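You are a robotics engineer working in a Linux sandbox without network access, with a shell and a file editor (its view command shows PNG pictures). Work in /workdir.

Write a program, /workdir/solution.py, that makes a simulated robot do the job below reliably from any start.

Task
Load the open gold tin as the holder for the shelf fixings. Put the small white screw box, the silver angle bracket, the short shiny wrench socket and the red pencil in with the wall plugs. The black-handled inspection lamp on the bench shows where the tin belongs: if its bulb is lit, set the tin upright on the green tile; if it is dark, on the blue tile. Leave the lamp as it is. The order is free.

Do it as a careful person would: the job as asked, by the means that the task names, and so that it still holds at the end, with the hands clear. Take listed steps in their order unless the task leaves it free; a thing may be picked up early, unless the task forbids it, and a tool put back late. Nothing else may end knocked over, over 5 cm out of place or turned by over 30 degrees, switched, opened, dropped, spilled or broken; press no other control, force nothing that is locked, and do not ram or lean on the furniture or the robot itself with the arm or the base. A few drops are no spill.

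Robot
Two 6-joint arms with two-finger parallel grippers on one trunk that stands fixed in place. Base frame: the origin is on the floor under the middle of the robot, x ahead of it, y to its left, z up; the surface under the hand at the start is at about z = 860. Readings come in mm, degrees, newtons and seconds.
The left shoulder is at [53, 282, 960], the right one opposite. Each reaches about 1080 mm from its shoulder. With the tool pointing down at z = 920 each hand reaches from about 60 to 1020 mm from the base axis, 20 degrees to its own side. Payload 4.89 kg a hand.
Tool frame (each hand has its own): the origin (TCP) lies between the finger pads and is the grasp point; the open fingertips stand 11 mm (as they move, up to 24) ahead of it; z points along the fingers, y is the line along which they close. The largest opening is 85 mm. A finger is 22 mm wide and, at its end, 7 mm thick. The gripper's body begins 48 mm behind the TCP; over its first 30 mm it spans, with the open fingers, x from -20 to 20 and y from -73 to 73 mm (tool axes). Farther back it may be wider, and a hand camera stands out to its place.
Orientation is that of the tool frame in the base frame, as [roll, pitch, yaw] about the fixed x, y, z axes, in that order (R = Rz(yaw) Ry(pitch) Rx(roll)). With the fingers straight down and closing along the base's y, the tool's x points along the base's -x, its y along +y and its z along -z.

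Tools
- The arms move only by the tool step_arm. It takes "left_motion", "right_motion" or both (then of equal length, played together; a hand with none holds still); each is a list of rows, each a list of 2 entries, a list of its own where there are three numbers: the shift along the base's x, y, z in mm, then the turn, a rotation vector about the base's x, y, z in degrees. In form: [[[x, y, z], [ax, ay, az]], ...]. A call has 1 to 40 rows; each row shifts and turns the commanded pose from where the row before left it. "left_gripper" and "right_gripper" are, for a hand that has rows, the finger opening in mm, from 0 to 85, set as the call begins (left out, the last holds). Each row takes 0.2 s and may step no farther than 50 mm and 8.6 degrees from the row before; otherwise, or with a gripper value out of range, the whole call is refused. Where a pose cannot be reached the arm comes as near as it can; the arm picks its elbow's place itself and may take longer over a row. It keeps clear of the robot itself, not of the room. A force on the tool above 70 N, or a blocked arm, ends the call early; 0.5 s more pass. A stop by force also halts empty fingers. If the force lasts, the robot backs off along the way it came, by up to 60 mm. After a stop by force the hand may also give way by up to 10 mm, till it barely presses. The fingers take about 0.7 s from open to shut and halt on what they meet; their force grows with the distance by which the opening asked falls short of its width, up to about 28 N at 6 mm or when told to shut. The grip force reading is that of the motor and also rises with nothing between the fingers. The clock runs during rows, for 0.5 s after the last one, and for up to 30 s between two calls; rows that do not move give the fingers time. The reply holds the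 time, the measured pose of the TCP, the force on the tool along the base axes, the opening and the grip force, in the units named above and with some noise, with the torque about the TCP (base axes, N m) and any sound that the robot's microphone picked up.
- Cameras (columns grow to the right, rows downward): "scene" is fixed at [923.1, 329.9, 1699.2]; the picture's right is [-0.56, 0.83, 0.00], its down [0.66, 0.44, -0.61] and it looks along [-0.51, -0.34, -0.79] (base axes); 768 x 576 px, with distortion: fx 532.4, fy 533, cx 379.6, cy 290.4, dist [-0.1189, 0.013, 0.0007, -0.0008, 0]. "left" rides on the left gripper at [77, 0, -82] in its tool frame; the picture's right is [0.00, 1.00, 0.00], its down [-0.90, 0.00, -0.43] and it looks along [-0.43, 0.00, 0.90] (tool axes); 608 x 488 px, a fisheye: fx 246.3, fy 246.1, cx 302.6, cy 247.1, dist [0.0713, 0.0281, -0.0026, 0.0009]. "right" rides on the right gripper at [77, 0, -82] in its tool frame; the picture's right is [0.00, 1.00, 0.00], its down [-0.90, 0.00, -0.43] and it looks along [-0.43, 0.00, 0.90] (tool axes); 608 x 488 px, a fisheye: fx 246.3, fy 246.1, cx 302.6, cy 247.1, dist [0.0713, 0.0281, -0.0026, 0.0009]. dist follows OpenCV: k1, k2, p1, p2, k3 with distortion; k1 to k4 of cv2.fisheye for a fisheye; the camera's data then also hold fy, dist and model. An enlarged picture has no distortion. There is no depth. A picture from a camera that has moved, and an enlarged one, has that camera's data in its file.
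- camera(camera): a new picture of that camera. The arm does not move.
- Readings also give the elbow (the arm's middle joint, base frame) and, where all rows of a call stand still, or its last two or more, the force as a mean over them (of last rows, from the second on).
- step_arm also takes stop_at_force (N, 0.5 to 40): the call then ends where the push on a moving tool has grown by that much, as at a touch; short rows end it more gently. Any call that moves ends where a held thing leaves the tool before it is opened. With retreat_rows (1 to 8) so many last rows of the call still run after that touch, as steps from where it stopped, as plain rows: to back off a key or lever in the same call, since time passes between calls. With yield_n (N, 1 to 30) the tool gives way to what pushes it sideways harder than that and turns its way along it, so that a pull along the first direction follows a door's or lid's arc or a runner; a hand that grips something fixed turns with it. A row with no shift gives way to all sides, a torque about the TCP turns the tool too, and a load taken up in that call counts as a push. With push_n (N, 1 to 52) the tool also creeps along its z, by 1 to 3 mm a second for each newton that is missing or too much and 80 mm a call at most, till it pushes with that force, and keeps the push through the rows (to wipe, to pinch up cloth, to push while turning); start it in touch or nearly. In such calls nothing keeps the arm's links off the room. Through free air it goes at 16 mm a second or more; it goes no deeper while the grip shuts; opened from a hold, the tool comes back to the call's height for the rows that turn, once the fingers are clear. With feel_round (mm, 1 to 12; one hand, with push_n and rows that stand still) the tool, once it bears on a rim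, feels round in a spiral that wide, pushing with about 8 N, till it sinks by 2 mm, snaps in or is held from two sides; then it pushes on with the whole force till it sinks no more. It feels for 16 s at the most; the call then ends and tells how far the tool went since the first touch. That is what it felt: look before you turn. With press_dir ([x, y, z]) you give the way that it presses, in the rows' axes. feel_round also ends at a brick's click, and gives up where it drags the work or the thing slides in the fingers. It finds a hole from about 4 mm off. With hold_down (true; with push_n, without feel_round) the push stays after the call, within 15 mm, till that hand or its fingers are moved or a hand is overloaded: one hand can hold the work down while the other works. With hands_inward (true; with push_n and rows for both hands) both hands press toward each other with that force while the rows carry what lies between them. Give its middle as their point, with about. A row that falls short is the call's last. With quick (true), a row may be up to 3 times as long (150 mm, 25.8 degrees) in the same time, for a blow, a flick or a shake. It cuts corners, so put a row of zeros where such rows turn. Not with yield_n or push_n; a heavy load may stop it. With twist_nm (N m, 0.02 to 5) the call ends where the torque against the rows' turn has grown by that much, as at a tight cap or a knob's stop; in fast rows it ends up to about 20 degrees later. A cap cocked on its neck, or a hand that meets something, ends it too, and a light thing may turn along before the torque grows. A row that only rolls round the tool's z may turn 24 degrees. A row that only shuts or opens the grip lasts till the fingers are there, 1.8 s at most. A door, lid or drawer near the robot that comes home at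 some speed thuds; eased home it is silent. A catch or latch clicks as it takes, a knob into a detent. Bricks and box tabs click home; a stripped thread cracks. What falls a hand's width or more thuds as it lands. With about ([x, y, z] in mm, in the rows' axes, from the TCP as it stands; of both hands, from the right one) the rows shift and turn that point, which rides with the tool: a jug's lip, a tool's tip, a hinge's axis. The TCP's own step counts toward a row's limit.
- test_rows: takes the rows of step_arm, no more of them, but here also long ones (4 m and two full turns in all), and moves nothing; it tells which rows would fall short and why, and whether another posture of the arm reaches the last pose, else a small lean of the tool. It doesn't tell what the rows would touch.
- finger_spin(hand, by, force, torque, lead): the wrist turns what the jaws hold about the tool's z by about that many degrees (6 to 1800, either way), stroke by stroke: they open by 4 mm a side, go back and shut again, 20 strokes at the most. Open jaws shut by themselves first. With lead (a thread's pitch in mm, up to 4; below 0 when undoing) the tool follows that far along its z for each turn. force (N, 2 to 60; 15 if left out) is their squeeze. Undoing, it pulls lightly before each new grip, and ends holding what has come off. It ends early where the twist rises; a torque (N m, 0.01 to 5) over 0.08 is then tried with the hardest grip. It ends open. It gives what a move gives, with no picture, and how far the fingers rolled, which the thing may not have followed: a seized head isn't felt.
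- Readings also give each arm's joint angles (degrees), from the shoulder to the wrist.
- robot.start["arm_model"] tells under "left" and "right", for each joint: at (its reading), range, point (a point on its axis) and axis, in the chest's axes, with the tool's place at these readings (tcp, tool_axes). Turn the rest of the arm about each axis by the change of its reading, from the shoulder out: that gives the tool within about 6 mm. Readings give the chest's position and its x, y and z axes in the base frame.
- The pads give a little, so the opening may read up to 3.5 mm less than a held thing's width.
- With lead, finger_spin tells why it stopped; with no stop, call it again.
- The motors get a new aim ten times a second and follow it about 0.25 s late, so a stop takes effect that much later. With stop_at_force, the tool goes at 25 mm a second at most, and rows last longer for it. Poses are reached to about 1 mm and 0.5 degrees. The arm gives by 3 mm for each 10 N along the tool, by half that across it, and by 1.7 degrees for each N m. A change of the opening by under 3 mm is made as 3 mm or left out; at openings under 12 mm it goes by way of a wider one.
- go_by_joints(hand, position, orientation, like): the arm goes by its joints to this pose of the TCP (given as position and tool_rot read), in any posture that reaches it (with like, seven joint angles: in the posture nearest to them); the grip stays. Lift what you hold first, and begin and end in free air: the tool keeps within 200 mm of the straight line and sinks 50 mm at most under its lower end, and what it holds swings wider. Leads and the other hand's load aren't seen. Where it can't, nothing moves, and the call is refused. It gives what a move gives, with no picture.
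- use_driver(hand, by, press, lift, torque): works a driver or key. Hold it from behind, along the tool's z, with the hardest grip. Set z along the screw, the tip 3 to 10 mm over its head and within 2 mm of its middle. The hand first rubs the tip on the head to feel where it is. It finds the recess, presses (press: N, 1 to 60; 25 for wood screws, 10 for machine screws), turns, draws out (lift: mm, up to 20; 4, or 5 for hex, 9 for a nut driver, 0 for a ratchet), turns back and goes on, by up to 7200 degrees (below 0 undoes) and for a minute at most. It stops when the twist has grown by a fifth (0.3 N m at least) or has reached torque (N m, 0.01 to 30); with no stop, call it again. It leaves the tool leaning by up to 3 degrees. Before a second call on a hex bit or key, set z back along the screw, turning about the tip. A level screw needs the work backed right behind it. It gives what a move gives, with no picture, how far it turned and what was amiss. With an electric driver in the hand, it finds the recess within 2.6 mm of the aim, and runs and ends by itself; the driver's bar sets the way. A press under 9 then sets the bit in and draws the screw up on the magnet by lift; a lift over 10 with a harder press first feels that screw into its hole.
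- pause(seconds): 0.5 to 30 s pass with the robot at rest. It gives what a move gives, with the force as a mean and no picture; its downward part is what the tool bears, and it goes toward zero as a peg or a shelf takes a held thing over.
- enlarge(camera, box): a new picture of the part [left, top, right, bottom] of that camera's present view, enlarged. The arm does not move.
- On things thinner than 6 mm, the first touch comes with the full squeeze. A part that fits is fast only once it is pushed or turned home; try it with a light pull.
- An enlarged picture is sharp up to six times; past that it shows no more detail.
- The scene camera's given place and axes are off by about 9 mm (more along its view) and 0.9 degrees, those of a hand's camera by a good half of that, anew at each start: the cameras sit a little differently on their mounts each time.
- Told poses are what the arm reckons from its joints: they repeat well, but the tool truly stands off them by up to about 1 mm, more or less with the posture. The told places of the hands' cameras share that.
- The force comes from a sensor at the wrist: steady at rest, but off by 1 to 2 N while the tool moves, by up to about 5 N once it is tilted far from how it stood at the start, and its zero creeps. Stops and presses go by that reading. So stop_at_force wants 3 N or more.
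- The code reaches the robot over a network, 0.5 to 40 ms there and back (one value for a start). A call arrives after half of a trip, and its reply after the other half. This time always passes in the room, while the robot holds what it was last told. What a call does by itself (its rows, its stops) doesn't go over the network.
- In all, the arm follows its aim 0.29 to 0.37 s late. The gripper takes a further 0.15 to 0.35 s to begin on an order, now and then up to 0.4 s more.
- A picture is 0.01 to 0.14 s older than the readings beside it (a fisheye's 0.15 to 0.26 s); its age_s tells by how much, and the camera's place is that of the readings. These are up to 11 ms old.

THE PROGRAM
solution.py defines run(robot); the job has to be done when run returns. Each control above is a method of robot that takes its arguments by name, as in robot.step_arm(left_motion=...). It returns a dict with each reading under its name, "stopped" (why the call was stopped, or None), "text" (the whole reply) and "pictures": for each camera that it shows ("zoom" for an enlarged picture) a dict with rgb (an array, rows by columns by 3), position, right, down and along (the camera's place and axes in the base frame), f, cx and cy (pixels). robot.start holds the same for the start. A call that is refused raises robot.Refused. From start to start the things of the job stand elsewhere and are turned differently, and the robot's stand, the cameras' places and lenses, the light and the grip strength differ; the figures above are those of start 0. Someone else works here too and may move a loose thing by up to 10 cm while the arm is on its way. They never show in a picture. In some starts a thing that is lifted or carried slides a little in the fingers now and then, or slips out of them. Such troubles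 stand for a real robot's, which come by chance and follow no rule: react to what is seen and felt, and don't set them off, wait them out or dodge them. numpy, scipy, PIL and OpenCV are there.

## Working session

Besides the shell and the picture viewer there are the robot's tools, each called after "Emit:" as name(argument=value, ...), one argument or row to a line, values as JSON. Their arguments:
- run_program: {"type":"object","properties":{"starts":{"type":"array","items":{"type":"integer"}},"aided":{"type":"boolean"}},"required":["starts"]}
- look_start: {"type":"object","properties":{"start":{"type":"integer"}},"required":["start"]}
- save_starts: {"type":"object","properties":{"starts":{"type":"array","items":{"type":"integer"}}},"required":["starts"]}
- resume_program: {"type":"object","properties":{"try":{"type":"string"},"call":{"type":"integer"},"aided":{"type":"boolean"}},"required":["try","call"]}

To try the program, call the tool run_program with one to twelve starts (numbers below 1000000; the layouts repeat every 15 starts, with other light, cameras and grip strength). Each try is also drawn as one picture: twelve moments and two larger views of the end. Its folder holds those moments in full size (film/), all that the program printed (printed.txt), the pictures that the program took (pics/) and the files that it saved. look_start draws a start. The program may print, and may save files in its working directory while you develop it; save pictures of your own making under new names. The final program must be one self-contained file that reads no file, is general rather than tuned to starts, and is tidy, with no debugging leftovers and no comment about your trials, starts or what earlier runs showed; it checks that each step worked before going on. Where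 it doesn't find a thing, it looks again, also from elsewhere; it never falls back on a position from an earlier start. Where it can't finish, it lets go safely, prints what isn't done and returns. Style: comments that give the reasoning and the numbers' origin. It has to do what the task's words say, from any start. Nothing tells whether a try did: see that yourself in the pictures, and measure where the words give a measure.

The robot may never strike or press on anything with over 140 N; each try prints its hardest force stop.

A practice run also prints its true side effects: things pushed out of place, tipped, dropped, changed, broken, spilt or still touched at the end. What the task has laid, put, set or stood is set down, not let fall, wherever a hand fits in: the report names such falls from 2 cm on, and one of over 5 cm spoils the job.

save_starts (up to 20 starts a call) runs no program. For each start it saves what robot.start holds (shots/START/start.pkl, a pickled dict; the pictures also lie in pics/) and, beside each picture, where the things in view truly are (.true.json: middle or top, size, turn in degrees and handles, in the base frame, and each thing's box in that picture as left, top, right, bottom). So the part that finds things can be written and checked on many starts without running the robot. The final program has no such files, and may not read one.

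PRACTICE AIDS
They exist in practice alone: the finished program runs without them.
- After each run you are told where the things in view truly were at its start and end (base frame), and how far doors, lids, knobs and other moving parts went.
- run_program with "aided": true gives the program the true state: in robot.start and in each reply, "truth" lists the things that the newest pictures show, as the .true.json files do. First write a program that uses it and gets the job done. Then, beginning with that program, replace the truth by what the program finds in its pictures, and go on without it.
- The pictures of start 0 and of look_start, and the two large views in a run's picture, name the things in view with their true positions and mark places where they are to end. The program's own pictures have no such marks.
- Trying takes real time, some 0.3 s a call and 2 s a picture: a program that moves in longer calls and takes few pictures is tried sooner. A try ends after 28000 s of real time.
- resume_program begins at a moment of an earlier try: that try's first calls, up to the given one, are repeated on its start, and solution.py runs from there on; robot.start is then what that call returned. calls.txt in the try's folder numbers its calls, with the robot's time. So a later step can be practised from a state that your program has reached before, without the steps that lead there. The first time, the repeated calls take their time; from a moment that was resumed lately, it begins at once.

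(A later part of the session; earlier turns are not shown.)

Emit:
run_program(
  starts=[73512,18328,90254,260415,51931,842207,6378,339469,128075,704241,45862,913328],
)

```text
start 73512: the program ran to its end; ended at 248 s after 130 calls; force stops 0; side effects: none; picture: runs/016_start73512/film.png
truly, at the start (base frame, mm): screw box middle [464.0, 183.0, 886.0], turned -143.0 degrees; toffee tin middle [486.0, -79.0, 899.0], turned -2.0 degrees; angle bracket middle [335.0, -208.0, 880.0], turned 108.0 degrees; 20 mm wrench socket middle [289.0, 77.0, 878.0], turned -96.0 degrees; carpenter's pencil middle [694.0, 187.0, 863.0], turned -103.0 degrees; wall tile middle [355.0, -339.0, 863.0], turned -2.0 degrees; wall plug middle [466.0, -117.0, 868.0], turned -64.0 degrees; inspection lamp middle [820.0, -240.0, 989.0], turned 180.0 degrees; wall plug middle [486.0, -107.0, 868.0], turned -64.0 degrees; wall plug middle [506.0, -97.0, 868.0], turned -64.0 degrees; levelling wedge middle [610.0, 145.0, 868.0], turned 180.0 degrees; stud finder button middle [592.0, 290.0, 891.0], slid to -0.0 (shut 0.0, open 3.0); small vinyl tile middle [616.0, -420.0, 867.0], turned -176.0 degrees; wall plug middle [525.0, -88.0, 868.0], turned -64.0 degrees; small vinyl tile middle [618.0, -420.0, 864.0], turned -178.0 degrees; small vinyl tile middle [620.0, -420.0, 861.0], turned 180.0 degrees
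truly, at the end (base frame, mm): screw box middle [355.0, -295.0, 906.0], turned -179.0 degrees; toffee tin middle [353.0, -339.0, 906.0], turned -3.0 degrees; angle bracket middle [290.0, -317.0, 885.0], turned 124.0 degrees; 20 mm wrench socket middle [369.0, -389.0, 892.0], turned -162.0 degrees; carpenter's pencil middle [357.0, -340.0, 885.0], turned -134.0 degrees; wall tile middle [355.0, -339.0, 863.0], turned -2.0 degrees; wall plug middle [351.0, -366.0, 875.0], turned -64.0 degrees; wall plug middle [332.0, -376.0, 875.0], turned -64.0 degrees; wall plug middle [372.0, -357.0, 875.0], turned -65.0 degrees; wall tile middle [390.0, 380.0, 863.0], turned 180.0 degrees; wall plug middle [392.0, -348.0, 875.0], turned -65.0 degrees; laser measure button middle [592.0, 490.0, 891.0], slid to -0.0 (shut 0.0, open 3.0); wall plug middle [297.0, -342.0, 875.0], turned -33.0 degrees; wall plug middle [331.0, -322.0, 875.0], turned -65.0 degrees; wall plug middle [351.0, -313.0, 875.0], turned -64.0 degrees; wall plug middle [371.0, -303.0, 875.0], turned -65.0 degrees
truly, parts that move: stud finder button slides from 0 (shut) to 3 (open) mm: -0 at the start, -0 to -0 on the way, -0 at the end; roller wheel turns from 0 (shut) to 360 (open) degrees: 0 at the start, 0 to 0 on the way, 0 at the end; board screw 3 slides from 0 (shut) to 20 (open) mm: 0 at the start, 0 to 0 on the way, 0 at the end; board screw 2 slides from 0 (shut) to 20 (open) mm: 0 at the start, 0 to 0 on the way, 0 at the end; board screw 4 slides from 0 (shut) to 20 (open) mm: 0 at the start, 0 to 0 on the way, 0 at the end; board screw 1 slides from 0 (shut) to 20 (open) mm: 0 at the start, 0 to 0 on the way, 0 at the end; damp meter button slides from 0 (shut) to 3 (open) mm: -0 at the start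, -0 to -0 on the way, -0 at the end; board screw 7 slides from 0 (shut) to 20 (open) mm: 20 at the start, 20 to 20 on the way, 20 at the end
The lamp is lit: the tin belongs on the green tile.
Done: the loaded tin stands on the green tile.

start 18328: the program ran to its end; ended at 241 s after 130 calls; force stops 0; side effects: none; picture: runs/016_start18328/film.png
truly, at the start (base frame, mm): screw box middle [426.0, 181.0, 886.0], turned -8.0 degrees; toffee tin middle [547.0, -11.0, 899.0], turned -2.0 degrees; angle bracket middle [518.0, -147.0, 880.0], turned -58.0 degrees; 20 mm wrench socket middle [551.0, 272.0, 878.0], turned 148.0 degrees; carpenter's pencil middle [737.0, 199.0, 863.0], turned -13.0 degrees; wall tile middle [377.0, -324.0, 863.0], turned -119.0 degrees; wall plug middle [527.0, -49.0, 868.0], turned -64.0 degrees; wall plug middle [547.0, -39.0, 868.0], turned -64.0 degrees; inspection lamp middle [870.0, -240.0, 989.0], turned 180.0 degrees; wall plug middle [566.0, -30.0, 868.0], turned -64.0 degrees; wall plug middle [525.0, 6.0, 868.0], turned -64.0 degrees; wall plug middle [505.0, -4.0, 868.0], turned -64.0 degrees; wall plug middle [545.0, 15.0, 868.0], turned -64.0 degrees; wall plug middle [564.0, 25.0, 868.0], turned -64.0 degrees; wall plug middle [586.0, -20.0, 868.0], turned -64.0 degrees; stud finder button middle [642.0, 290.0, 891.0], slid to -0.0 (shut 0.0, open 3.0)
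truly, at the end (base frame, mm): screw box middle [349.0, -286.0, 904.0], turned -52.0 degrees; toffee tin middle [377.0, -324.0, 906.0], turned -2.0 degrees; angle bracket middle [335.0, -370.0, 891.0], turned -62.0 degrees; 20 mm wrench socket middle [420.0, -306.0, 889.0], turned -172.0 degrees; carpenter's pencil middle [391.0, -320.0, 876.0], turned -85.0 degrees; wall tile middle [377.0, -324.0, 863.0], turned -119.0 degrees; wall plug middle [357.0, -361.0, 875.0], turned -64.0 degrees; wall plug middle [376.0, -351.0, 875.0], turned -65.0 degrees; wall tile middle [440.0, 380.0, 863.0], turned 180.0 degrees; wall plug middle [406.0, -344.0, 875.0], turned -82.0 degrees; wall plug middle [419.0, -332.0, 875.0], turned -53.0 degrees; wall plug middle [354.0, -306.0, 877.0], turned -66.0 degrees; wall plug middle [335.0, -315.0, 875.0], turned -66.0 degrees; wall plug middle [370.0, -300.0, 875.0], turned -75.0 degrees; wall plug middle [401.0, -286.0, 875.0], turned -80.0 degrees; battery release catch middle [670.0, 630.0, 996.0], turned to -0.0 degrees (shut 0.0, open 12.0)
truly, parts that move: stud finder button slides from 0 (shut) to 3 (open) mm: -0 at the start, -0 to -0 on the way, -0 at the end; roller wheel turns from 0 (shut) to 360 (open) degrees: 0 at the start, 0 to 0 on the way, 0 at the end; board screw 3 slides from 0 (shut) to 20 (open) mm: 0 at the start, 0 to 0 on the way, 0 at the end; board screw 2 slides from 0 (shut) to 20 (open) mm: 0 at the start, 0 to 0 on the way, 0 at the end; board screw 4 slides from 0 (shut) to 20 (open) mm: 0 at the start, 0 to 0 on the way, 0 at the end; board screw 1 slides from 0 (shut) to 20 (open) mm: 0 at the start, 0 to 0 on the way, 0 at the end; damp meter button slides from 0 (shut) to 3 (open) mm: -0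 at the start, -0 to -0 on the way, -0 at the end; battery release catch turns from 0 (shut) to 12 (open) degrees: -0 at the start, -0 to -0 on the way, -0 at the end
The lamp is lit: the tin belongs on the green tile.
Done: the loaded tin stands on the green tile.

start 90254: the program ran to its end; ended at 269 s after 148 calls; force stops 0; side effects: none; picture: runs/016_start90254/film.png
truly, at the start (base frame, mm): screw box middle [394.0, 146.0, 886.0], turned -168.0 degrees; toffee tin middle [403.0, -48.0, 899.0], turned 118.0 degrees; angle bracket middle [350.0, -404.0, 880.0], turned -174.0 degrees; 20 mm wrench socket middle [280.0, 109.0, 878.0], turned -113.0 degrees; carpenter's pencil middle [686.0, 24.0, 863.0], turned -173.0 degrees; wall tile middle [490.0, -270.0, 863.0], turned 180.0 degrees; small vinyl tile middle [616.0, -470.0, 867.0], turned -176.0 degrees; small vinyl tile middle [618.0, -470.0, 864.0], turned -178.0 degrees; inspection lamp middle [820.0, -290.0, 989.0], turned 180.0 degrees; small vinyl tile middle [620.0, -470.0, 861.0], turned 180.0 degrees; wall plug middle [391.0, -10.0, 868.0], turned 56.0 degrees; wall plug middle [409.0, -22.0, 868.0], turned 56.0 degrees; wall plug middle [427.0, -35.0, 868.0], turned 56.0 degrees; wall plug middle [446.0, -47.0, 868.0], turned 56.0 degrees; thread tape middle [690.0, -270.0, 868.0], turned 180.0 degrees; levelling wedge middle [610.0, 95.0, 868.0], turned 180.0 degrees
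truly, at the end (base frame, mm): screw box middle [468.0, -241.0, 908.0], turned -127.0 degrees; toffee tin middle [490.0, -271.0, 906.0], turned 118.0 degrees; angle bracket middle [481.0, -327.0, 886.0], turned -120.0 degrees; 20 mm wrench socket middle [533.0, -241.0, 892.0], turned -78.0 degrees; carpenter's pencil middle [489.0, -266.0, 883.0], turned 173.0 degrees; wall tile middle [490.0, -270.0, 863.0], turned 180.0 degrees; wall tile middle [390.0, 330.0, 863.0], turned 180.0 degrees; wall plug middle [500.0, -307.0, 875.0], turned 72.0 degrees; wall plug middle [512.0, -315.0, 875.0], turned 76.0 degrees; wall plug middle [468.0, -287.0, 875.0], turned 56.0 degrees; laser measure middle [600.0, 440.0, 874.0], turned -90.0 degrees; wall plug middle [453.0, -276.0, 877.0], turned 66.0 degrees; damp meter button middle [592.0, 340.0, 891.0], slid to -0.0 (shut 0.0, open 3.0); small vinyl tile middle [616.0, -470.0, 867.0], turned -176.0 degrees; small vinyl tile middle [618.0, -470.0, 864.0], turned -178.0 degrees; small vinyl tile middle [620.0, -470.0, 861.0], turned 180.0 degrees
truly, parts that move: stud finder button slides from 0 (shut) to 3 (open) mm: -0 at the start, -0 to -0 on the way, -0 at the end; board screw 2 slides from 0 (shut) to 20 (open) mm: 0 at the start, 0 to 0 on the way, 0 at the end; board screw 3 slides from 0 (shut) to 20 (open) mm: 0 at the start, 0 to 0 on the way, 0 at the end; board screw 1 slides from 0 (shut) to 20 (open) mm: 0 at the start, 0 to 0 on the way, 0 at the end; board screw 4 slides from 0 (shut) to 20 (open) mm: 0 at the start, 0 to 0 on the way, 0 at the end; damp meter button slides from 0 (shut) to 3 (open) mm: -0 at the start, -0 to -0 on the way, -0 at the end; battery release catch turns from 0 (shut) to 12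 (open) degrees: -0 at the start, -0 to -0 on the way, -0 at the end; laser measure button slides from 0 (shut) to 3 (open) mm: -0 at the start, -0 to -0 on the way, -0 at the end
The lamp is lit: the tin belongs on the green tile.
Done: the loaded tin stands on the green tile.

start 260415: the program ran to its end; ended at 248 s after 143 calls; force stops 0; side effects: none; picture: runs/016_start260415/film.png
truly, at the start (base frame, mm): screw box middle [361.0, 50.0, 886.0], turned 142.0 degrees; toffee tin middle [535.0, 27.0, 899.0], turned 174.0 degrees; angle bracket middle [406.0, -60.0, 880.0], turned 90.0 degrees; 20 mm wrench socket middle [411.0, 120.0, 878.0], turned -110.0 degrees; carpenter's pencil middle [650.0, 205.0, 863.0], turned -175.0 degrees; wall tile middle [394.0, -288.0, 863.0], turned 137.0 degrees; inspection lamp middle [870.0, -240.0, 989.0], turned 180.0 degrees; stud finder button middle [642.0, 290.0, 891.0], slid to -0.0 (shut 0.0, open 3.0); small vinyl tile middle [666.0, -420.0, 867.0], turned -176.0 degrees; small vinyl tile middle [668.0, -420.0, 864.0], turned -178.0 degrees; thread tape middle [740.0, -220.0, 868.0], turned 180.0 degrees; small vinyl tile middle [670.0, -420.0, 861.0], turned 180.0 degrees; stud finder middle [650.0, 290.0, 874.0], turned -90.0 degrees; levelling wedge middle [660.0, 145.0, 868.0], turned 180.0 degrees; wall plug middle [558.0, 63.0, 868.0], turned 112.0 degrees; wall plug middle [537.0, 55.0, 868.0], turned 112.0 degrees
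truly, at the end (base frame, mm): screw box middle [419.0, -317.0, 904.0], turned 129.0 degrees; toffee tin middle [395.0, -288.0, 906.0], turned 174.0 degrees; angle bracket middle [394.0, -232.0, 887.0], turned 104.0 degrees; 20 mm wrench socket middle [341.0, -283.0, 889.0], turned -88.0 degrees; carpenter's pencil middle [396.0, -289.0, 882.0], turned -141.0 degrees; wall tile middle [394.0, -288.0, 863.0], turned 137.0 degrees; wall tile middle [440.0, 380.0, 863.0], turned 180.0 degrees; wall plug middle [376.0, -323.0, 875.0], turned 112.0 degrees; wall plug middle [357.0, -276.0, 875.0], turned 113.0 degrees; wall plug middle [377.0, -269.0, 875.0], turned 112.0 degrees; wall plug middle [405.0, -258.0, 875.0], turned 99.0 degrees; laser measure button middle [642.0, 490.0, 891.0], slid to -0.0 (shut 0.0, open 3.0); wall plug middle [418.0, -252.0, 875.0], turned 112.0 degrees; damp meter button middle [642.0, 390.0, 891.0], slid to -0.0 (shut 0.0, open 3.0); laser measure middle [650.0, 490.0, 874.0], turned -90.0 degrees; damp meter middle [646.0, 390.0, 874.0], turned -90.0 degrees
truly, parts that move: stud finder button slides from 0 (shut) to 3 (open) mm: -0 at the start, -0 to -0 on the way, -0 at the end; roller wheel turns from 0 (shut) to 360 (open) degrees: 0 at the start, 0 to 0 on the way, 0 at the end; damp meter button slides from 0 (shut) to 3 (open) mm: -0 at the start, -0 to -0 on the way, -0 at the end; board screw 3 slides from 0 (shut) to 20 (open) mm: 0 at the start, 0 to 0 on the way, 0 at the end; board screw 2 slides from 0 (shut) to 20 (open) mm: 0 at the start, 0 to 0 on the way, 0 at the end; board screw 4 slides from 0 (shut) to 20 (open) mm: 0 at the start, 0 to 0 on the way, 0 at the end; board screw 1 slides from 0 (shut) to 20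 (open) mm: 0 at the start, 0 to 0 on the way, 0 at the end; laser measure button slides from 0 (shut) to 3 (open) mm: -0 at the start, -0 to -0 on the way, -0 at the end
The lamp is lit: the tin belongs on the green tile.
pencil: the fingers did not close on it.
Done: the loaded tin stands on the green tile.

start 51931: the program ran to its end; ended at 276 s after 152 calls; force stops 0; side effects: none; picture: runs/016_start51931/film.png
truly, at the start (base frame, mm): screw box middle [527.0, 223.0, 886.0], turned 27.0 degrees; toffee tin middle [489.0, 57.0, 899.0], turned 13.0 degrees; angle bracket middle [382.0, -255.0, 880.0], turned -30.0 degrees; 20 mm wrench socket middle [347.0, 130.0, 878.0], turned 76.0 degrees; carpenter's pencil middle [691.0, 42.0, 863.0], turned -88.0 degrees; wall tile middle [559.0, -173.0, 863.0], turned -177.0 degrees; stud finder button middle [642.0, 290.0, 891.0], slid to -0.0 (shut 0.0, open 3.0); damp meter button middle [642.0, 390.0, 891.0], slid to -0.0 (shut 0.0, open 3.0); stud finder middle [650.0, 290.0, 874.0], turned -90.0 degrees; damp meter middle [646.0, 390.0, 874.0], turned -90.0 degrees; laser measure button middle [642.0, 490.0, 891.0], slid to -0.0 (shut 0.0, open 3.0); laser measure middle [650.0, 490.0, 874.0], turned -90.0 degrees; levelling wedge middle [660.0, 145.0, 868.0], turned 180.0 degrees; wall tile middle [440.0, 380.0, 863.0], turned 180.0 degrees; board screw 1 middle [870.0, 300.0, 932.0], slid to 0.0 (shut 0.0, open 20.0); board screw 2 middle [870.0, 240.0, 932.0], slid to 0.0 (shut 0.0, open 20.0)
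truly, at the end (base frame, mm): screw box middle [588.0, -206.0, 904.0], turned 61.0 degrees; toffee tin middle [560.0, -173.0, 906.0], turned 12.0 degrees; angle bracket middle [621.0, -187.0, 891.0], turned -46.0 degrees; 20 mm wrench socket middle [571.0, -113.0, 892.0], turned 70.0 degrees; carpenter's pencil middle [563.0, -165.0, 882.0], turned -128.0 degrees; wall tile middle [559.0, -173.0, 863.0], turned -177.0 degrees; wall tile middle [440.0, 380.0, 863.0], turned 180.0 degrees; battery release catch middle [670.0, 630.0, 996.0], turned to -0.0 degrees (shut 0.0, open 12.0); laser measure button middle [642.0, 490.0, 891.0], slid to -0.0 (shut 0.0, open 3.0); battery pack middle [670.0, 670.0, 994.0], turned -90.0 degrees; damp meter button middle [642.0, 390.0, 891.0], slid to -0.0 (shut 0.0, open 3.0); laser measure middle [650.0, 490.0, 874.0], turned -90.0 degrees; sander switch middle [626.0, 670.0, 920.0], turned to -0.0 degrees (shut 0.0, open 50.0); damp meter middle [646.0, 390.0, 874.0], turned -90.0 degrees; roller wheel middle [585.0, -680.0, 881.0], turned to 0.0 degrees (shut 0.0, open 360.0); small vinyl tile middle [666.0, -420.0, 867.0], turned -176.0 degrees
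truly, parts that move: stud finder button slides from 0 (shut) to 3 (open) mm: -0 at the start, -0 to -0 on the way, -0 at the end; damp meter button slides from 0 (shut) to 3 (open) mm: -0 at the start, -0 to -0 on the way, -0 at the end; laser measure button slides from 0 (shut) to 3 (open) mm: -0 at the start, -0 to -0 on the way, -0 at the end; board screw 1 slides from 0 (shut) to 20 (open) mm: 0 at the start, 0 to 0 on the way, 0 at the end; board screw 2 slides from 0 (shut) to 20 (open) mm: 0 at the start, 0 to 0 on the way, 0 at the end; board screw 3 slides from 0 (shut) to 20 (open) mm: 0 at the start, 0 to 0 on the way, 0 at the end; board screw 4 slides from 0 (shut) to 20 (open) mm: 0 at the start, 0 to 0 on the way, 0 at the end; battery release catch turns from 0 (shut) to 12 (open) degrees: -0 at the start, -0 to -0 on the way, -0 at the end
The lamp is lit: the tin belongs on the green tile.
tin: it slipped out of the fingers.
Done: the loaded tin stands on the green tile.

start 842207: the program ran to its end; ended at 219 s after 128 calls; force stops 0; side effects: none; picture: runs/016_start842207/film.png
truly, at the start (base frame, mm): screw box middle [265.0, 62.0, 886.0], turned -88.0 degrees; toffee tin middle [420.0, 10.0, 899.0], turned 180.0 degrees; angle bracket middle [495.0, -117.0, 880.0], turned 26.0 degrees; 20 mm wrench socket middle [285.0, 155.0, 878.0], turned 39.0 degrees; carpenter's pencil middle [436.0, 244.0, 863.0], turned 90.0 degrees; wall tile middle [310.0, -297.0, 863.0], turned -77.0 degrees; inspection lamp middle [770.0, -240.0, 989.0], turned 180.0 degrees; stud finder button middle [542.0, 290.0, 891.0], slid to -0.0 (shut 0.0, open 3.0); thread tape middle [640.0, -220.0, 868.0], turned 180.0 degrees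; stud finder middle [550.0, 290.0, 874.0], turned -90.0 degrees; levelling wedge middle [560.0, 145.0, 868.0], turned 180.0 degrees; small vinyl tile middle [566.0, -420.0, 867.0], turned -176.0 degrees; small vinyl tile middle [568.0, -420.0, 864.0], turned -178.0 degrees; small vinyl tile middle [570.0, -420.0, 861.0], turned 180.0 degrees; damp meter button middle [542.0, 390.0, 891.0], slid to -0.0 (shut 0.0, open 3.0); board screw 3 middle [770.0, 180.0, 932.0], slid to 0.0 (shut 0.0, open 20.0)
truly, at the end (base frame, mm): screw box middle [270.0, -310.0, 907.0], turned -81.0 degrees; toffee tin middle [309.0, -297.0, 906.0], turned -179.0 degrees; angle bracket middle [346.0, -339.0, 891.0], turned 12.0 degrees; 20 mm wrench socket middle [294.0, -244.0, 883.0], turned 21.0 degrees; carpenter's pencil middle [312.0, -301.0, 883.0], turned 40.0 degrees; wall tile middle [310.0, -297.0, 863.0], turned -77.0 degrees; laser measure button middle [542.0, 490.0, 891.0], slid to -0.0 (shut 0.0, open 3.0); damp meter button middle [542.0, 390.0, 891.0], slid to -0.0 (shut 0.0, open 3.0); wall tile middle [340.0, 380.0, 863.0], turned 180.0 degrees; laser measure middle [550.0, 490.0, 874.0], turned -90.0 degrees; damp meter middle [546.0, 390.0, 874.0], turned -90.0 degrees; wall plug middle [296.0, -337.0, 875.0], turned 118.0 degrees; wall plug middle [312.0, -324.0, 875.0], turned 117.0 degrees; wall plug middle [333.0, -313.0, 875.0], turned 119.0 degrees; wall plug middle [352.0, -302.0, 875.0], turned 119.0 degrees; small vinyl tile middle [566.0, -420.0, 867.0], turned -176.0 degrees
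truly, parts that move: stud finder button slides from 0 (shut) to 3 (open) mm: -0 at the start, -0 to -0 on the way, -0 at the end; damp meter button slides from 0 (shut) to 3 (open) mm: -0 at the start, -0 to -0 on the way, -0 at the end; board screw 3 slides from 0 (shut) to 20 (open) mm: 0 at the start, 0 to 0 on the way, 0 at the end; roller wheel turns from 0 (shut) to 360 (open) degrees: 0 at the start, 0 to 0 on the way, 0 at the end; board screw 2 slides from 0 (shut) to 20 (open) mm: 0 at the start, 0 to 0 on the way, 0 at the end; board screw 4 slides from 0 (shut) to 20 (open) mm: 0 at the start, 0 to 0 on the way, 0 at the end; board screw 1 slides from 0 (shut) to 20 (open) mm: 0 at the start, 0 to 0 on the way, 0 at the end; laser measure button slides from 0 (shut) to 3 (open) mm: -0 at the start, -0 to -0 on the way, -0 at the end
The lamp is lit: the tin belongs on the green tile.
Done: the loaded tin stands on the green tile.

start 6378: the program ran to its end; ended at 232 s after 131 calls; force stops 0; side effects: none; picture: runs/016_start6378/film.png
truly, at the start (base frame, mm): screw box middle [636.0, 55.0, 886.0], turned -3.0 degrees; toffee tin middle [394.0, 31.0, 899.0], turned -166.0 degrees; angle bracket middle [321.0, -360.0, 880.0], turned 161.0 degrees; 20 mm wrench socket middle [386.0, 247.0, 878.0], turned -28.0 degrees; carpenter's pencil middle [787.0, 115.0, 863.0], turned -58.0 degrees; wall tile middle [461.0, -320.0, 863.0], turned 8.0 degrees; stud finder button middle [642.0, 290.0, 891.0], slid to -0.0 (shut 0.0, open 3.0); levelling wedge middle [660.0, 145.0, 868.0], turned -180.0 degrees; stud finder middle [650.0, 290.0, 874.0], turned -90.0 degrees; wall plug middle [403.0, 73.0, 868.0], turned 132.0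 degrees; wall plug middle [436.0, 36.0, 868.0], turned 132.0 degrees; wall plug middle [386.0, 58.0, 868.0], turned 132.0 degrees; wall plug middle [420.0, 21.0, 868.0], turned 132.0 degrees; wall plug middle [370.0, 43.0, 868.0], turned 132.0 degrees; wall plug middle [404.0, 6.0, 868.0], turned 132.0 degrees; damp meter button middle [642.0, 390.0, 891.0], slid to -0.0 (shut 0.0, open 3.0)
truly, at the end (base frame, mm): screw box middle [444.0, -279.0, 908.0], turned -63.0 degrees; toffee tin middle [461.0, -320.0, 906.0], turned -165.0 degrees; angle bracket middle [418.0, -352.0, 891.0], turned -162.0 degrees; 20 mm wrench socket middle [496.0, -292.0, 892.0], turned 33.0 degrees; carpenter's pencil middle [461.0, -316.0, 882.0], turned -36.0 degrees; wall tile middle [461.0, -320.0, 863.0], turned 8.0 degrees; wall plug middle [455.0, -360.0, 875.0], turned 133.0 degrees; wall tile middle [440.0, 380.0, 863.0], turned -180.0 degrees; wall plug middle [471.0, -345.0, 875.0], turned 133.0 degrees; wall plug middle [421.0, -323.0, 875.0], turned 133.0 degrees; wall plug middle [435.0, -309.0, 876.0], turned 132.0 degrees; wall plug middle [500.0, -320.0, 875.0], turned 136.0 degrees; wall plug middle [453.0, -293.0, 875.0], turned 133.0 degrees; battery release catch middle [670.0, 630.0, 996.0], turned to -0.0 degrees (shut 0.0, open 12.0); laser measure button middle [642.0, 490.0, 891.0], slid to -0.0 (shut 0.0, open 3.0); battery pack middle [670.0, 670.0, 994.0], turned -90.0 degrees
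truly, parts that move: stud finder button slides from 0 (shut) to 3 (open) mm: -0 at the start, -0 to -0 on the way, -0 at the end; damp meter button slides from 0 (shut) to 3 (open) mm: -0 at the start, -0 to -0 on the way, -0 at the end; board screw 3 slides from 0 (shut) to 20 (open) mm: 0 at the start, 0 to 0 on the way, 0 at the end; board screw 2 slides from 0 (shut) to 20 (open) mm: 0 at the start, 0 to 0 on the way, 0 at the end; board screw 4 slides from 0 (shut) to 20 (open) mm: 0 at the start, 0 to 0 on the way, 0 at the end; board screw 1 slides from 0 (shut) to 20 (open) mm: 0 at the start, 0 to 0 on the way, 0 at the end; battery release catch turns from 0 (shut) to 12 (open) degrees: -0 at the start, -0 to -0 on the way, -0 at the end; laser measure button slides from 0 (shut) to 3 (open) mm: -0 at the start, -0 to -0 on the way, -0 at the end
The lamp is lit: the tin belongs on the green tile.
Done: the loaded tin stands on the green tile.

start 339469: the program ran to its end; ended at 227 s after 129 calls; force stops 0; side effects: none; picture: runs/016_start339469/film.png
truly, at the start (base frame, mm): screw box middle [496.0, 266.0, 886.0], turned 165.0 degrees; toffee tin middle [473.0, 51.0, 899.0], turned 37.0 degrees; angle bracket middle [330.0, -43.0, 880.0], turned -96.0 degrees; 20 mm wrench socket middle [343.0, 215.0, 878.0], turned 53.0 degrees; carpenter's pencil middle [805.0, 267.0, 863.0], turned 76.0 degrees; wall tile middle [427.0, -200.0, 863.0], turned 3.0 degrees; wall plug middle [481.0, 9.0, 868.0], turned -25.0 degrees; wall plug middle [491.0, 29.0, 868.0], turned -25.0 degrees; wall plug middle [436.0, 30.0, 868.0], turned -25.0 degrees; wall plug middle [445.0, 50.0, 868.0], turned -25.0 degrees; wall plug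 middle [500.0, 49.0, 868.0], turned -25.0 degrees; wall plug middle [454.0, 70.0, 868.0], turned -25.0 degrees; wall plug middle [509.0, 69.0, 868.0], turned -25.0 degrees; wall plug middle [463.0, 90.0, 868.0], turned -25.0 degrees; stud finder button middle [642.0, 340.0, 891.0], slid to -0.0 (shut 0.0, open 3.0); stud finder middle [650.0, 340.0, 874.0], turned -90.0 degrees
truly, at the end (base frame, mm): screw box middle [419.0, -245.0, 910.0], turned 80.0 degrees; toffee tin middle [426.0, -201.0, 906.0], turned 37.0 degrees; angle bracket middle [459.0, -220.0, 884.0], turned -65.0 degrees; 20 mm wrench socket middle [388.0, -175.0, 892.0], turned 50.0 degrees; carpenter's pencil middle [427.0, -195.0, 889.0], turned 80.0 degrees; wall tile middle [427.0, -200.0, 863.0], turned 3.0 degrees; wall tile middle [440.0, 430.0, 863.0], turned -180.0 degrees; damp meter button middle [642.0, 440.0, 891.0], slid to -0.0 (shut 0.0, open 3.0); roller wheel middle [585.0, -630.0, 881.0], turned to 0.0 degrees (shut 0.0, open 360.0); laser measure button middle [642.0, 540.0, 891.0], slid to -0.0 (shut 0.0, open 3.0); damp meter middle [646.0, 440.0, 874.0], turned -90.0 degrees; wall plug middle [442.0, -227.0, 875.0], turned -12.0 degrees; laser measure middle [650.0, 540.0, 874.0], turned -90.0 degrees; wall plug middle [389.0, -222.0, 875.0], turned -25.0 degrees; stud finder button middle [642.0, 340.0, 891.0], slid to -0.0 (shut 0.0, open 3.0); wall plug middle [447.0, -216.0, 875.0], turned -15.0 degrees
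truly, parts that move: stud finder button slides from 0 (shut) to 3 (open) mm: -0 at the start, -0 to -0 on the way, -0 at the end; roller wheel turns from 0 (shut) to 360 (open) degrees: 0 at the start, 0 to 0 on the way, 0 at the end; damp meter button slides from 0 (shut) to 3 (open) mm: -0 at the start, -0 to -0 on the way, -0 at the end; board screw 4 slides from 0 (shut) to 20 (open) mm: 0 at the start, 0 to 0 on the way, 0 at the end; board screw 3 slides from 0 (shut) to 20 (open) mm: 0 at the start, 0 to 0 on the way, 0 at the end; board screw 2 slides from 0 (shut) to 20 (open) mm: 0 at the start, 0 to 0 on the way, 0 at the end; board screw 1 slides from 0 (shut) to 20 (open) mm: 0 at the start, 0 to 0 on the way, 0 at the end; laser measure button slides from 0 (shut) to 3 (open) mm: -0 at the start, -0 to -0 on the way, -0 at the end
The lamp is lit: the tin belongs on the green tile.
Done: the loaded tin stands on the green tile.

start 128075: the program ran to its end; ended at 221 s after 128 calls; force stops 0; side effects: none; picture: runs/016_start128075/film.png
truly, at the start (base frame, mm): screw box middle [488.0, -15.0, 886.0], turned 57.0 degrees; toffee tin middle [322.0, -78.0, 899.0], turned 93.0 degrees; angle bracket middle [301.0, -367.0, 880.0], turned 27.0 degrees; 20 mm wrench socket middle [381.0, 86.0, 878.0], turned -159.0 degrees; carpenter's pencil middle [434.0, 214.0, 863.0], turned -173.0 degrees; wall tile middle [490.0, -270.0, 863.0], turned 180.0 degrees; stud finder button middle [592.0, 240.0, 891.0], slid to -0.0 (shut 0.0, open 3.0); levelling wedge middle [610.0, 95.0, 868.0], turned 180.0 degrees; stud finder middle [600.0, 240.0, 874.0], turned -90.0 degrees; damp meter button middle [592.0, 340.0, 891.0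], slid to -0.0 (shut 0.0, open 3.0); inspection lamp middle [820.0, -290.0, 989.0], turned 180.0 degrees; small vinyl tile middle [616.0, -470.0, 867.0], turned -176.0 degrees; small vinyl tile middle [618.0, -470.0, 864.0], turned -178.0 degrees; damp meter middle [596.0, 340.0, 874.0], turned -90.0 degrees; board screw 3 middle [820.0, 130.0, 932.0], slid to 0.0 (shut 0.0, open 20.0); small vinyl tile middle [620.0, -470.0, 861.0], turned 180.0 degrees
truly, at the end (base frame, mm): screw box middle [447.0, -283.0, 908.0], turned 13.0 degrees; toffee tin middle [491.0, -270.0, 906.0], turned 93.0 degrees; angle bracket middle [469.0, -220.0, 891.0], turned 95.0 degrees; 20 mm wrench socket middle [510.0, -290.0, 892.0], turned 175.0 degrees; carpenter's pencil middle [488.0, -271.0, 882.0], turned -137.0 degrees; wall tile middle [490.0, -270.0, 863.0], turned 180.0 degrees; wall tile middle [390.0, 330.0, 863.0], turned 180.0 degrees; wall plug middle [488.0, -315.0, 875.0], turned 29.0 degrees; wall plug middle [476.0, -293.0, 876.0], turned 30.0 degrees; laser measure middle [600.0, 440.0, 874.0], turned -90.0 degrees; wall plug middle [465.0, -275.0, 875.0], turned 32.0 degrees; damp meter button middle [592.0, 340.0, 891.0], slid to -0.0 (shut 0.0, open 3.0); small vinyl tile middle [616.0, -470.0, 867.0], turned -176.0 degrees; wall plug middle [538.0, -295.0, 875.0], turned 43.0 degrees; wall plug middle [454.0, -256.0, 875.0], turned 31.0 degrees; small vinyl tile middle [618.0, -470.0, 864.0], turned -178.0 degrees
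truly, parts that move: stud finder button slides from 0 (shut) to 3 (open) mm: -0 at the start, -0 to -0 on the way, -0 at the end; damp meter button slides from 0 (shut) to 3 (open) mm: -0 at the start, -0 to -0 on the way, -0 at the end; board screw 3 slides from 0 (shut) to 20 (open) mm: 0 at the start, 0 to 0 on the way, 0 at the end; board screw 4 slides from 0 (shut) to 20 (open) mm: 0 at the start, 0 to 0 on the way, 0 at the end; board screw 2 slides from 0 (shut) to 20 (open) mm: 0 at the start, 0 to 0 on the way, 0 at the end; board screw 1 slides from 0 (shut) to 20 (open) mm: 0 at the start, 0 to 0 on the way, 0 at the end; battery release catch turns from 0 (shut) to 12 (open) degrees: -0 at the start, -0 to -0 on the way, -0 at the end; laser measure button slides from 0 (shut) to 3 (open) mm: -0 at the start, -0 to -0 on the way, -0 at the end
The lamp is lit: the tin belongs on the green tile.
Done: the loaded tin stands on the green tile.

start 704241: the program ran to its end; ended at 243 s after 143 calls; force stops 0; side effects: none; picture: runs/016_start704241/film.png
truly, at the start (base frame, mm): screw box middle [384.0, 273.0, 886.0], turned 7.0 degrees; toffee tin middle [452.0, 102.0, 899.0], turned -180.0 degrees; angle bracket middle [470.0, -309.0, 880.0], turned -24.0 degrees; 20 mm wrench socket middle [319.0, 159.0, 878.0], turned -150.0 degrees; carpenter's pencil middle [690.0, 261.0, 863.0], turned 4.0 degrees; wall tile middle [426.0, -143.0, 863.0], turned -47.0 degrees; stud finder button middle [642.0, 340.0, 891.0], slid to -0.0 (shut 0.0, open 3.0); stud finder middle [650.0, 340.0, 874.0], turned -90.0 degrees; levelling wedge middle [660.0, 195.0, 868.0], turned -180.0 degrees; damp meter button middle [642.0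, 440.0, 891.0], slid to -0.0 (shut 0.0, open 3.0); wall plug middle [471.0, 140.0, 868.0], turned 118.0 degrees; damp meter middle [646.0, 440.0, 874.0], turned -90.0 degrees; wall plug middle [451.0, 130.0, 868.0], turned 118.0 degrees; wall plug middle [494.0, 96.0, 868.0], turned 118.0 degrees; wall plug middle [432.0, 120.0, 868.0], turned 118.0 degrees; wall plug middle [475.0, 86.0, 868.0], turned 118.0 degrees
truly, at the end (base frame, mm): screw box middle [437.0, -102.0, 906.0], turned -15.0 degrees; toffee tin middle [426.0, -143.0, 906.0], turned 180.0 degrees; angle bracket middle [449.0, -214.0, 880.0], turned -29.0 degrees; 20 mm wrench socket middle [373.0, -143.0, 889.0], turned -144.0 degrees; carpenter's pencil middle [450.0, -150.0, 883.0], turned 63.0 degrees; wall tile middle [426.0, -143.0, 863.0], turned -47.0 degrees; wall tile middle [440.0, 430.0, 863.0], turned -180.0 degrees; damp meter button middle [642.0, 440.0, 891.0], slid to -0.0 (shut 0.0, open 3.0); laser measure button middle [642.0, 540.0, 891.0], slid to -0.0 (shut 0.0, open 3.0); roller wheel middle [585.0, -630.0, 881.0], turned to 0.0 degrees (shut 0.0, open 360.0); battery release catch middle [670.0, 680.0, 996.0], turned to -0.0 degrees (shut 0.0, open 12.0); damp meter middle [646.0, 440.0, 874.0], turned -90.0 degrees; laser measure middle [650.0, 540.0, 874.0], turned -90.0 degrees; stud finder button middle [642.0, 340.0, 891.0], slid to -0.0 (shut 0.0, open 3.0); battery pack middle [670.0, 720.0, 994.0], turned -90.0 degrees; sander switch middle [626.0, 720.0, 920.0], turned to -0.0 degrees (shut 0.0, open 50.0)
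truly, parts that move: stud finder button slides from 0 (shut) to 3 (open) mm: -0 at the start, -0 to -0 on the way, -0 at the end; damp meter button slides from 0 (shut) to 3 (open) mm: -0 at the start, -0 to -0 on the way, -0 at the end; roller wheel turns from 0 (shut) to 360 (open) degrees: 0 at the start, 0 to 0 on the way, 0 at the end; board screw 4 slides from 0 (shut) to 20 (open) mm: 0 at the start, 0 to 0 on the way, 0 at the end; board screw 3 slides from 0 (shut) to 20 (open) mm: 0 at the start, 0 to 0 on the way, 0 at the end; board screw 2 slides from 0 (shut) to 20 (open) mm: 0 at the start, 0 to 0 on the way, 0 at the end; board screw 1 slides from 0 (shut) to 20 (open) mm: 0 at the start, 0 to 0 on the way, 0 at the end; laser measure button slides from 0 (shut) to 3 (open) mm: -0 at the start, -0 to -0 on the way, -0 at the end
The lamp is lit: the tin belongs on the green tile.
pencil: it slipped out of the fingers.
pencil: it is not in the tin.
Done: the loaded tin stands on the green tile.

start 45862: the program ran to its end; ended at 292 s after 156 calls; force stops 0; side effects: none; picture: runs/016_start45862/film.png
truly, at the start (base frame, mm): screw box middle [467.0, 273.0, 886.0], turned -31.0 degrees; toffee tin middle [330.0, 105.0, 899.0], turned -103.0 degrees; angle bracket middle [330.0, -158.0, 880.0], turned 140.0 degrees; 20 mm wrench socket middle [332.0, 295.0, 878.0], turned 81.0 degrees; carpenter's pencil middle [755.0, 172.0, 863.0], turned 102.0 degrees; wall tile middle [454.0, -172.0, 863.0], turned 179.0 degrees; stud finder button middle [592.0, 340.0, 891.0], slid to -0.0 (shut 0.0, open 3.0); damp meter button middle [592.0, 440.0, 891.0], slid to -0.0 (shut 0.0, open 3.0); stud finder middle [600.0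, 340.0, 874.0], turned -90.0 degrees; damp meter middle [596.0, 440.0, 874.0], turned -90.0 degrees; laser measure button middle [592.0, 540.0, 891.0], slid to -0.0 (shut 0.0, open 3.0); laser measure middle [600.0, 540.0, 874.0], turned -90.0 degrees; levelling wedge middle [610.0, 195.0, 868.0], turned 180.0 degrees; wall tile middle [390.0, 430.0, 863.0], turned 180.0 degrees; board screw 1 middle [820.0, 350.0, 932.0], slid to 0.0 (shut 0.0, open 20.0); board screw 2 middle [820.0, 290.0, 932.0], slid to 0.0 (shut 0.0, open 20.0)
truly, at the end (base frame, mm): screw box middle [445.0, -130.0, 906.0], turned -76.0 degrees; toffee tin middle [455.0, -172.0, 906.0], turned -102.0 degrees; angle bracket middle [409.0, -199.0, 895.0], turned 156.0 degrees; 20 mm wrench socket middle [502.0, -171.0, 892.0], turned 116.0 degrees; carpenter's pencil middle [462.0, -177.0, 883.0], turned 120.0 degrees; wall tile middle [454.0, -172.0, 863.0], turned 179.0 degrees; wall tile middle [390.0, 430.0, 863.0], turned 180.0 degrees; damp meter button middle [592.0, 440.0, 891.0], slid to -0.0 (shut 0.0, open 3.0); laser measure button middle [592.0, 540.0, 891.0], slid to -0.0 (shut 0.0, open 3.0); battery release catch middle [620.0, 680.0, 996.0], turned to -0.0 degrees (shut 0.0, open 12.0); roller wheel middle [535.0, -630.0, 881.0], turned to 0.0 degrees (shut 0.0, open 360.0); damp meter middle [596.0, 440.0, 874.0], turned -90.0 degrees; laser measure middle [600.0, 540.0, 874.0], turned -90.0 degrees; stud finder button middle [592.0, 340.0, 891.0], slid to -0.0 (shut 0.0, open 3.0); battery pack middle [620.0, 720.0, 994.0], turned -90.0 degrees; small vinyl tile middle [616.0, -370.0, 867.0], turned -176.0 degrees
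truly, parts that move: stud finder button slides from 0 (shut) to 3 (open) mm: -0 at the start, -0 to -0 on the way, -0 at the end; damp meter button slides from 0 (shut) to 3 (open) mm: -0 at the start, -0 to -0 on the way, -0 at the end; laser measure button slides from 0 (shut) to 3 (open) mm: -0 at the start, -0 to -0 on the way, -0 at the end; board screw 1 slides from 0 (shut) to 20 (open) mm: 0 at the start, 0 to 0 on the way, 0 at the end; board screw 2 slides from 0 (shut) to 20 (open) mm: 0 at the start, 0 to 0 on the way, 0 at the end; roller wheel turns from 0 (shut) to 360 (open) degrees: 0 at the start, 0 to 0 on the way, 0 at the end; board screw 4 slides from 0 (shut) to 20 (open) mm: 0 at the start, 0 to 0 on the way, 0 at the end; board screw 3 slides from 0 (shut) to 20 (open) mm: 0 at the start, 0 to 0 on the way, 0 at the end
The lamp is lit: the tin belongs on the green tile.
pencil: it slipped out of the fingers.
pencil: it is not in the tin.
pencil: it slipped out of the fingers.
pencil: it is not in the tin.
Done: the loaded tin stands on the green tile.

start 913328: the program ran to its end; ended at 239 s after 128 calls; force stops 0; side effects: none; picture: runs/016_start913328/film.png
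truly, at the start (base frame, mm): screw box middle [412.0, 217.0, 886.0], turned -49.0 degrees; toffee tin middle [532.0, -14.0, 899.0], turned 67.0 degrees; angle bracket middle [474.0, -335.0, 880.0], turned 5.0 degrees; 20 mm wrench socket middle [353.0, -19.0, 878.0], turned 67.0 degrees; carpenter's pencil middle [771.0, 208.0, 863.0], turned -77.0 degrees; wall tile middle [540.0, -220.0, 863.0], turned 180.0 degrees; wall plug middle [504.0, 15.0, 868.0], turned 5.0 degrees; wall plug middle [554.0, 19.0, 868.0], turned 5.0 degrees; wall plug middle [506.0, -7.0, 868.0], turned 5.0 degrees; wall plug middle [556.0, -2.0, 868.0], turned 5.0 degrees; wall plug middle [508.0, -29.0, 868.0], turned 5.0 degrees; wall plug middle [510.0, -51.0, 868.0], turned 5.0 degrees; stud finder button middle [642.0, 290.0, 891.0], slid to -0.0 (shut 0.0, open 3.0); levelling wedge middle [660.0, 145.0, 868.0], turned 180.0 degrees; wall plug middle [558.0, -24.0, 868.0], turned 5.0 degrees; wall plug middle [560.0, -46.0, 868.0], turned 5.0 degrees
truly, at the end (base frame, mm): screw box middle [506.0, -237.0, 904.0], turned 23.0 degrees; toffee tin middle [541.0, -222.0, 906.0], turned 68.0 degrees; angle bracket middle [584.0, -168.0, 880.0], turned 11.0 degrees; 20 mm wrench socket middle [591.0, -227.0, 892.0], turned 69.0 degrees; carpenter's pencil middle [542.0, -223.0, 882.0], turned -66.0 degrees; wall tile middle [540.0, -220.0, 863.0], turned 180.0 degrees; wall tile middle [440.0, 380.0, 863.0], turned 180.0 degrees; battery gauge button middle [615.0, 690.0, 985.0], slid to -0.0 (shut 0.0, open 3.0); battery release catch middle [670.0, 630.0, 996.0], turned to -0.0 degrees (shut 0.0, open 12.0); laser measure button middle [642.0, 490.0, 891.0], slid to -0.0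 (shut 0.0, open 3.0); battery pack middle [670.0, 670.0, 994.0], turned -90.0 degrees; damp meter button middle [642.0, 390.0, 891.0], slid to -0.0 (shut 0.0, open 3.0); wall plug middle [519.0, -259.0, 875.0], turned 6.0 degrees; laser measure middle [650.0, 490.0, 874.0], turned -90.0 degrees; sander switch middle [626.0, 670.0, 920.0], turned to -0.0 degrees (shut 0.0, open 50.0); damp meter middle [646.0, 390.0, 874.0], turned -90.0 degrees
truly, parts that move: stud finder button slides from 0 (shut) to 3 (open) mm: -0 at the start, -0 to -0 on the way, -0 at the end; roller wheel turns from 0 (shut) to 360 (open) degrees: 0 at the start, 0 to 0 on the way, 0 at the end; board screw 3 slides from 0 (shut) to 20 (open) mm: 0 at the start, 0 to 0 on the way, 0 at the end; board screw 2 slides from 0 (shut) to 20 (open) mm: 0 at the start, 0 to 0 on the way, 0 at the end; board screw 4 slides from 0 (shut) to 20 (open) mm: 0 at the start, 0 to 0 on the way, 0 at the end; board screw 1 slides from 0 (shut) to 20 (open) mm: 0 at the start, 0 to 0 on the way, 0 at the end; damp meter button slides from 0 (shut) to 3 (open) mm: -0 at the start, -0 to -0 on the way, -0 at the end; battery release catch turns from 0 (shut) to 12 (open) degrees: -0 at the start, -0 to -0 on the way, -0 at the end
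The lamp is lit: the tin belongs on the green tile.
Done: the loaded tin stands on the green tile.
```

View /workdir/dev/m0.png

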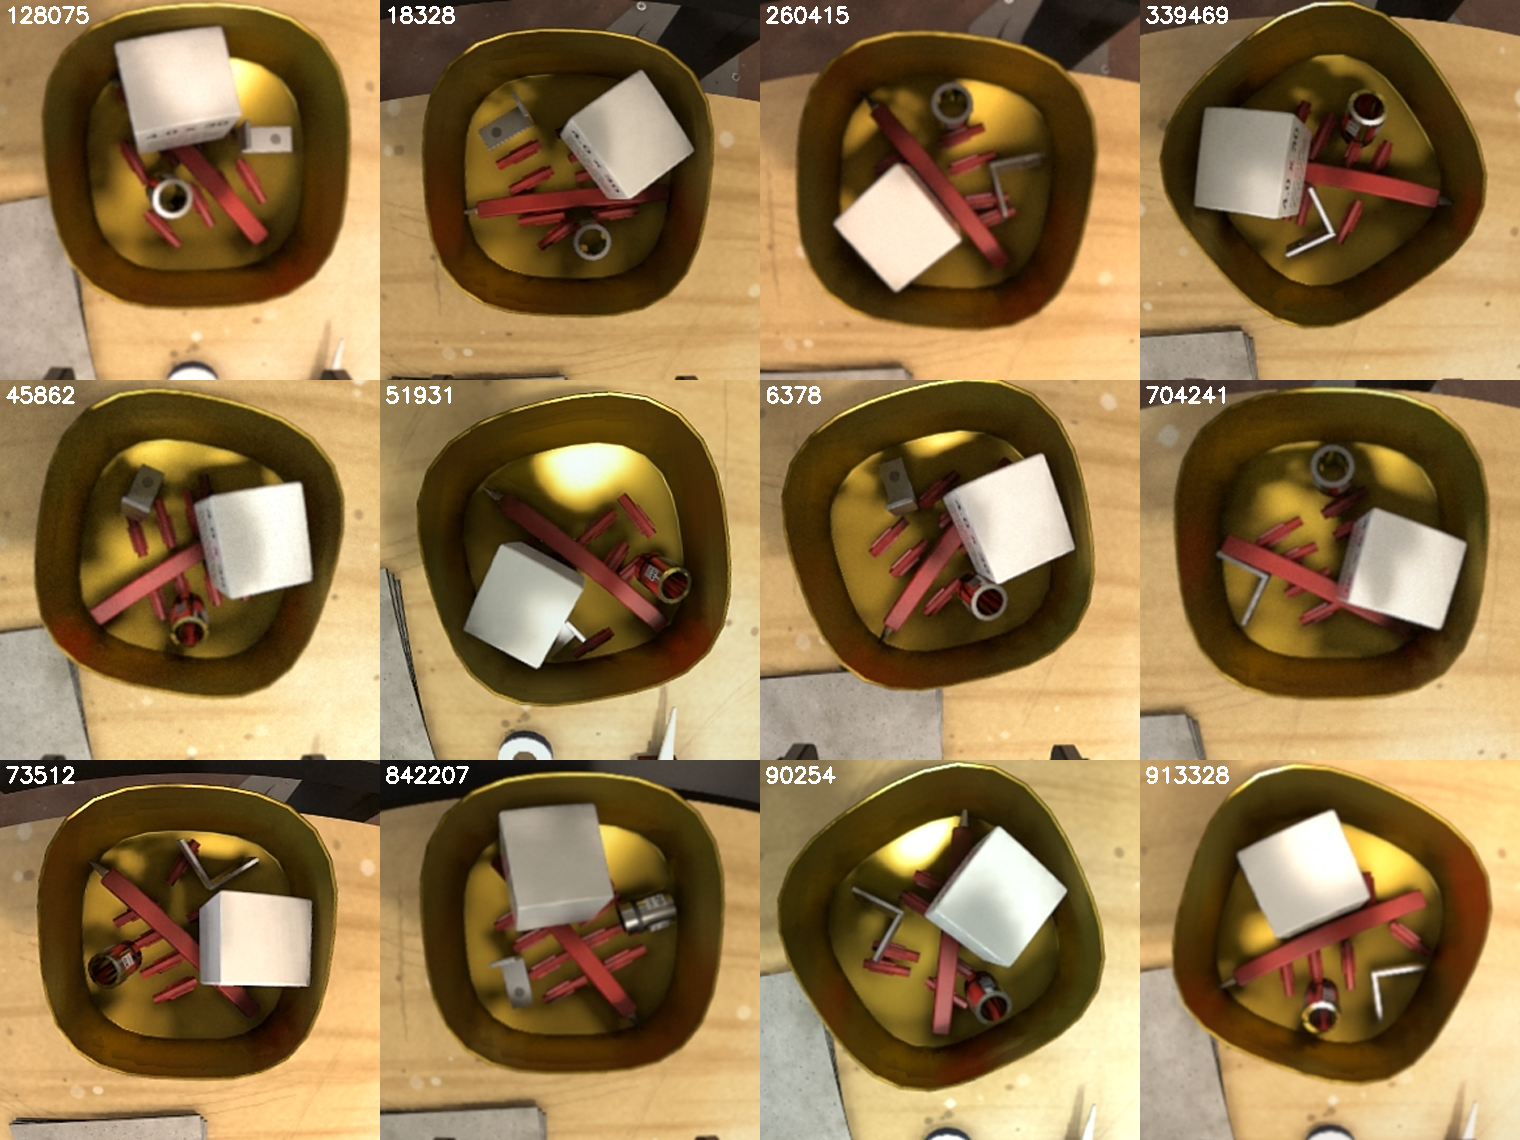

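View /workdir/runs/016_start51931/film.png

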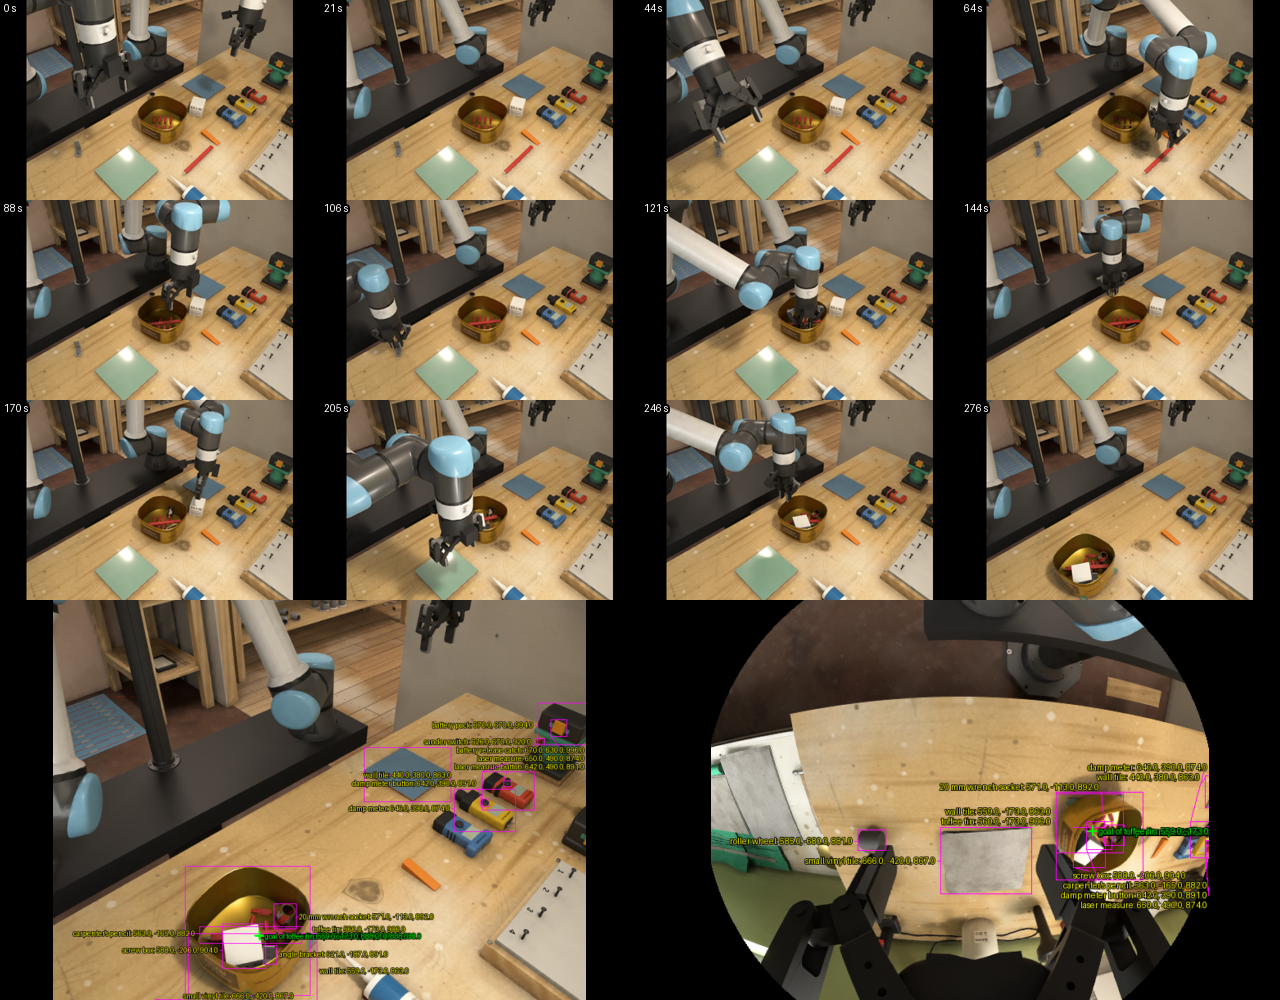

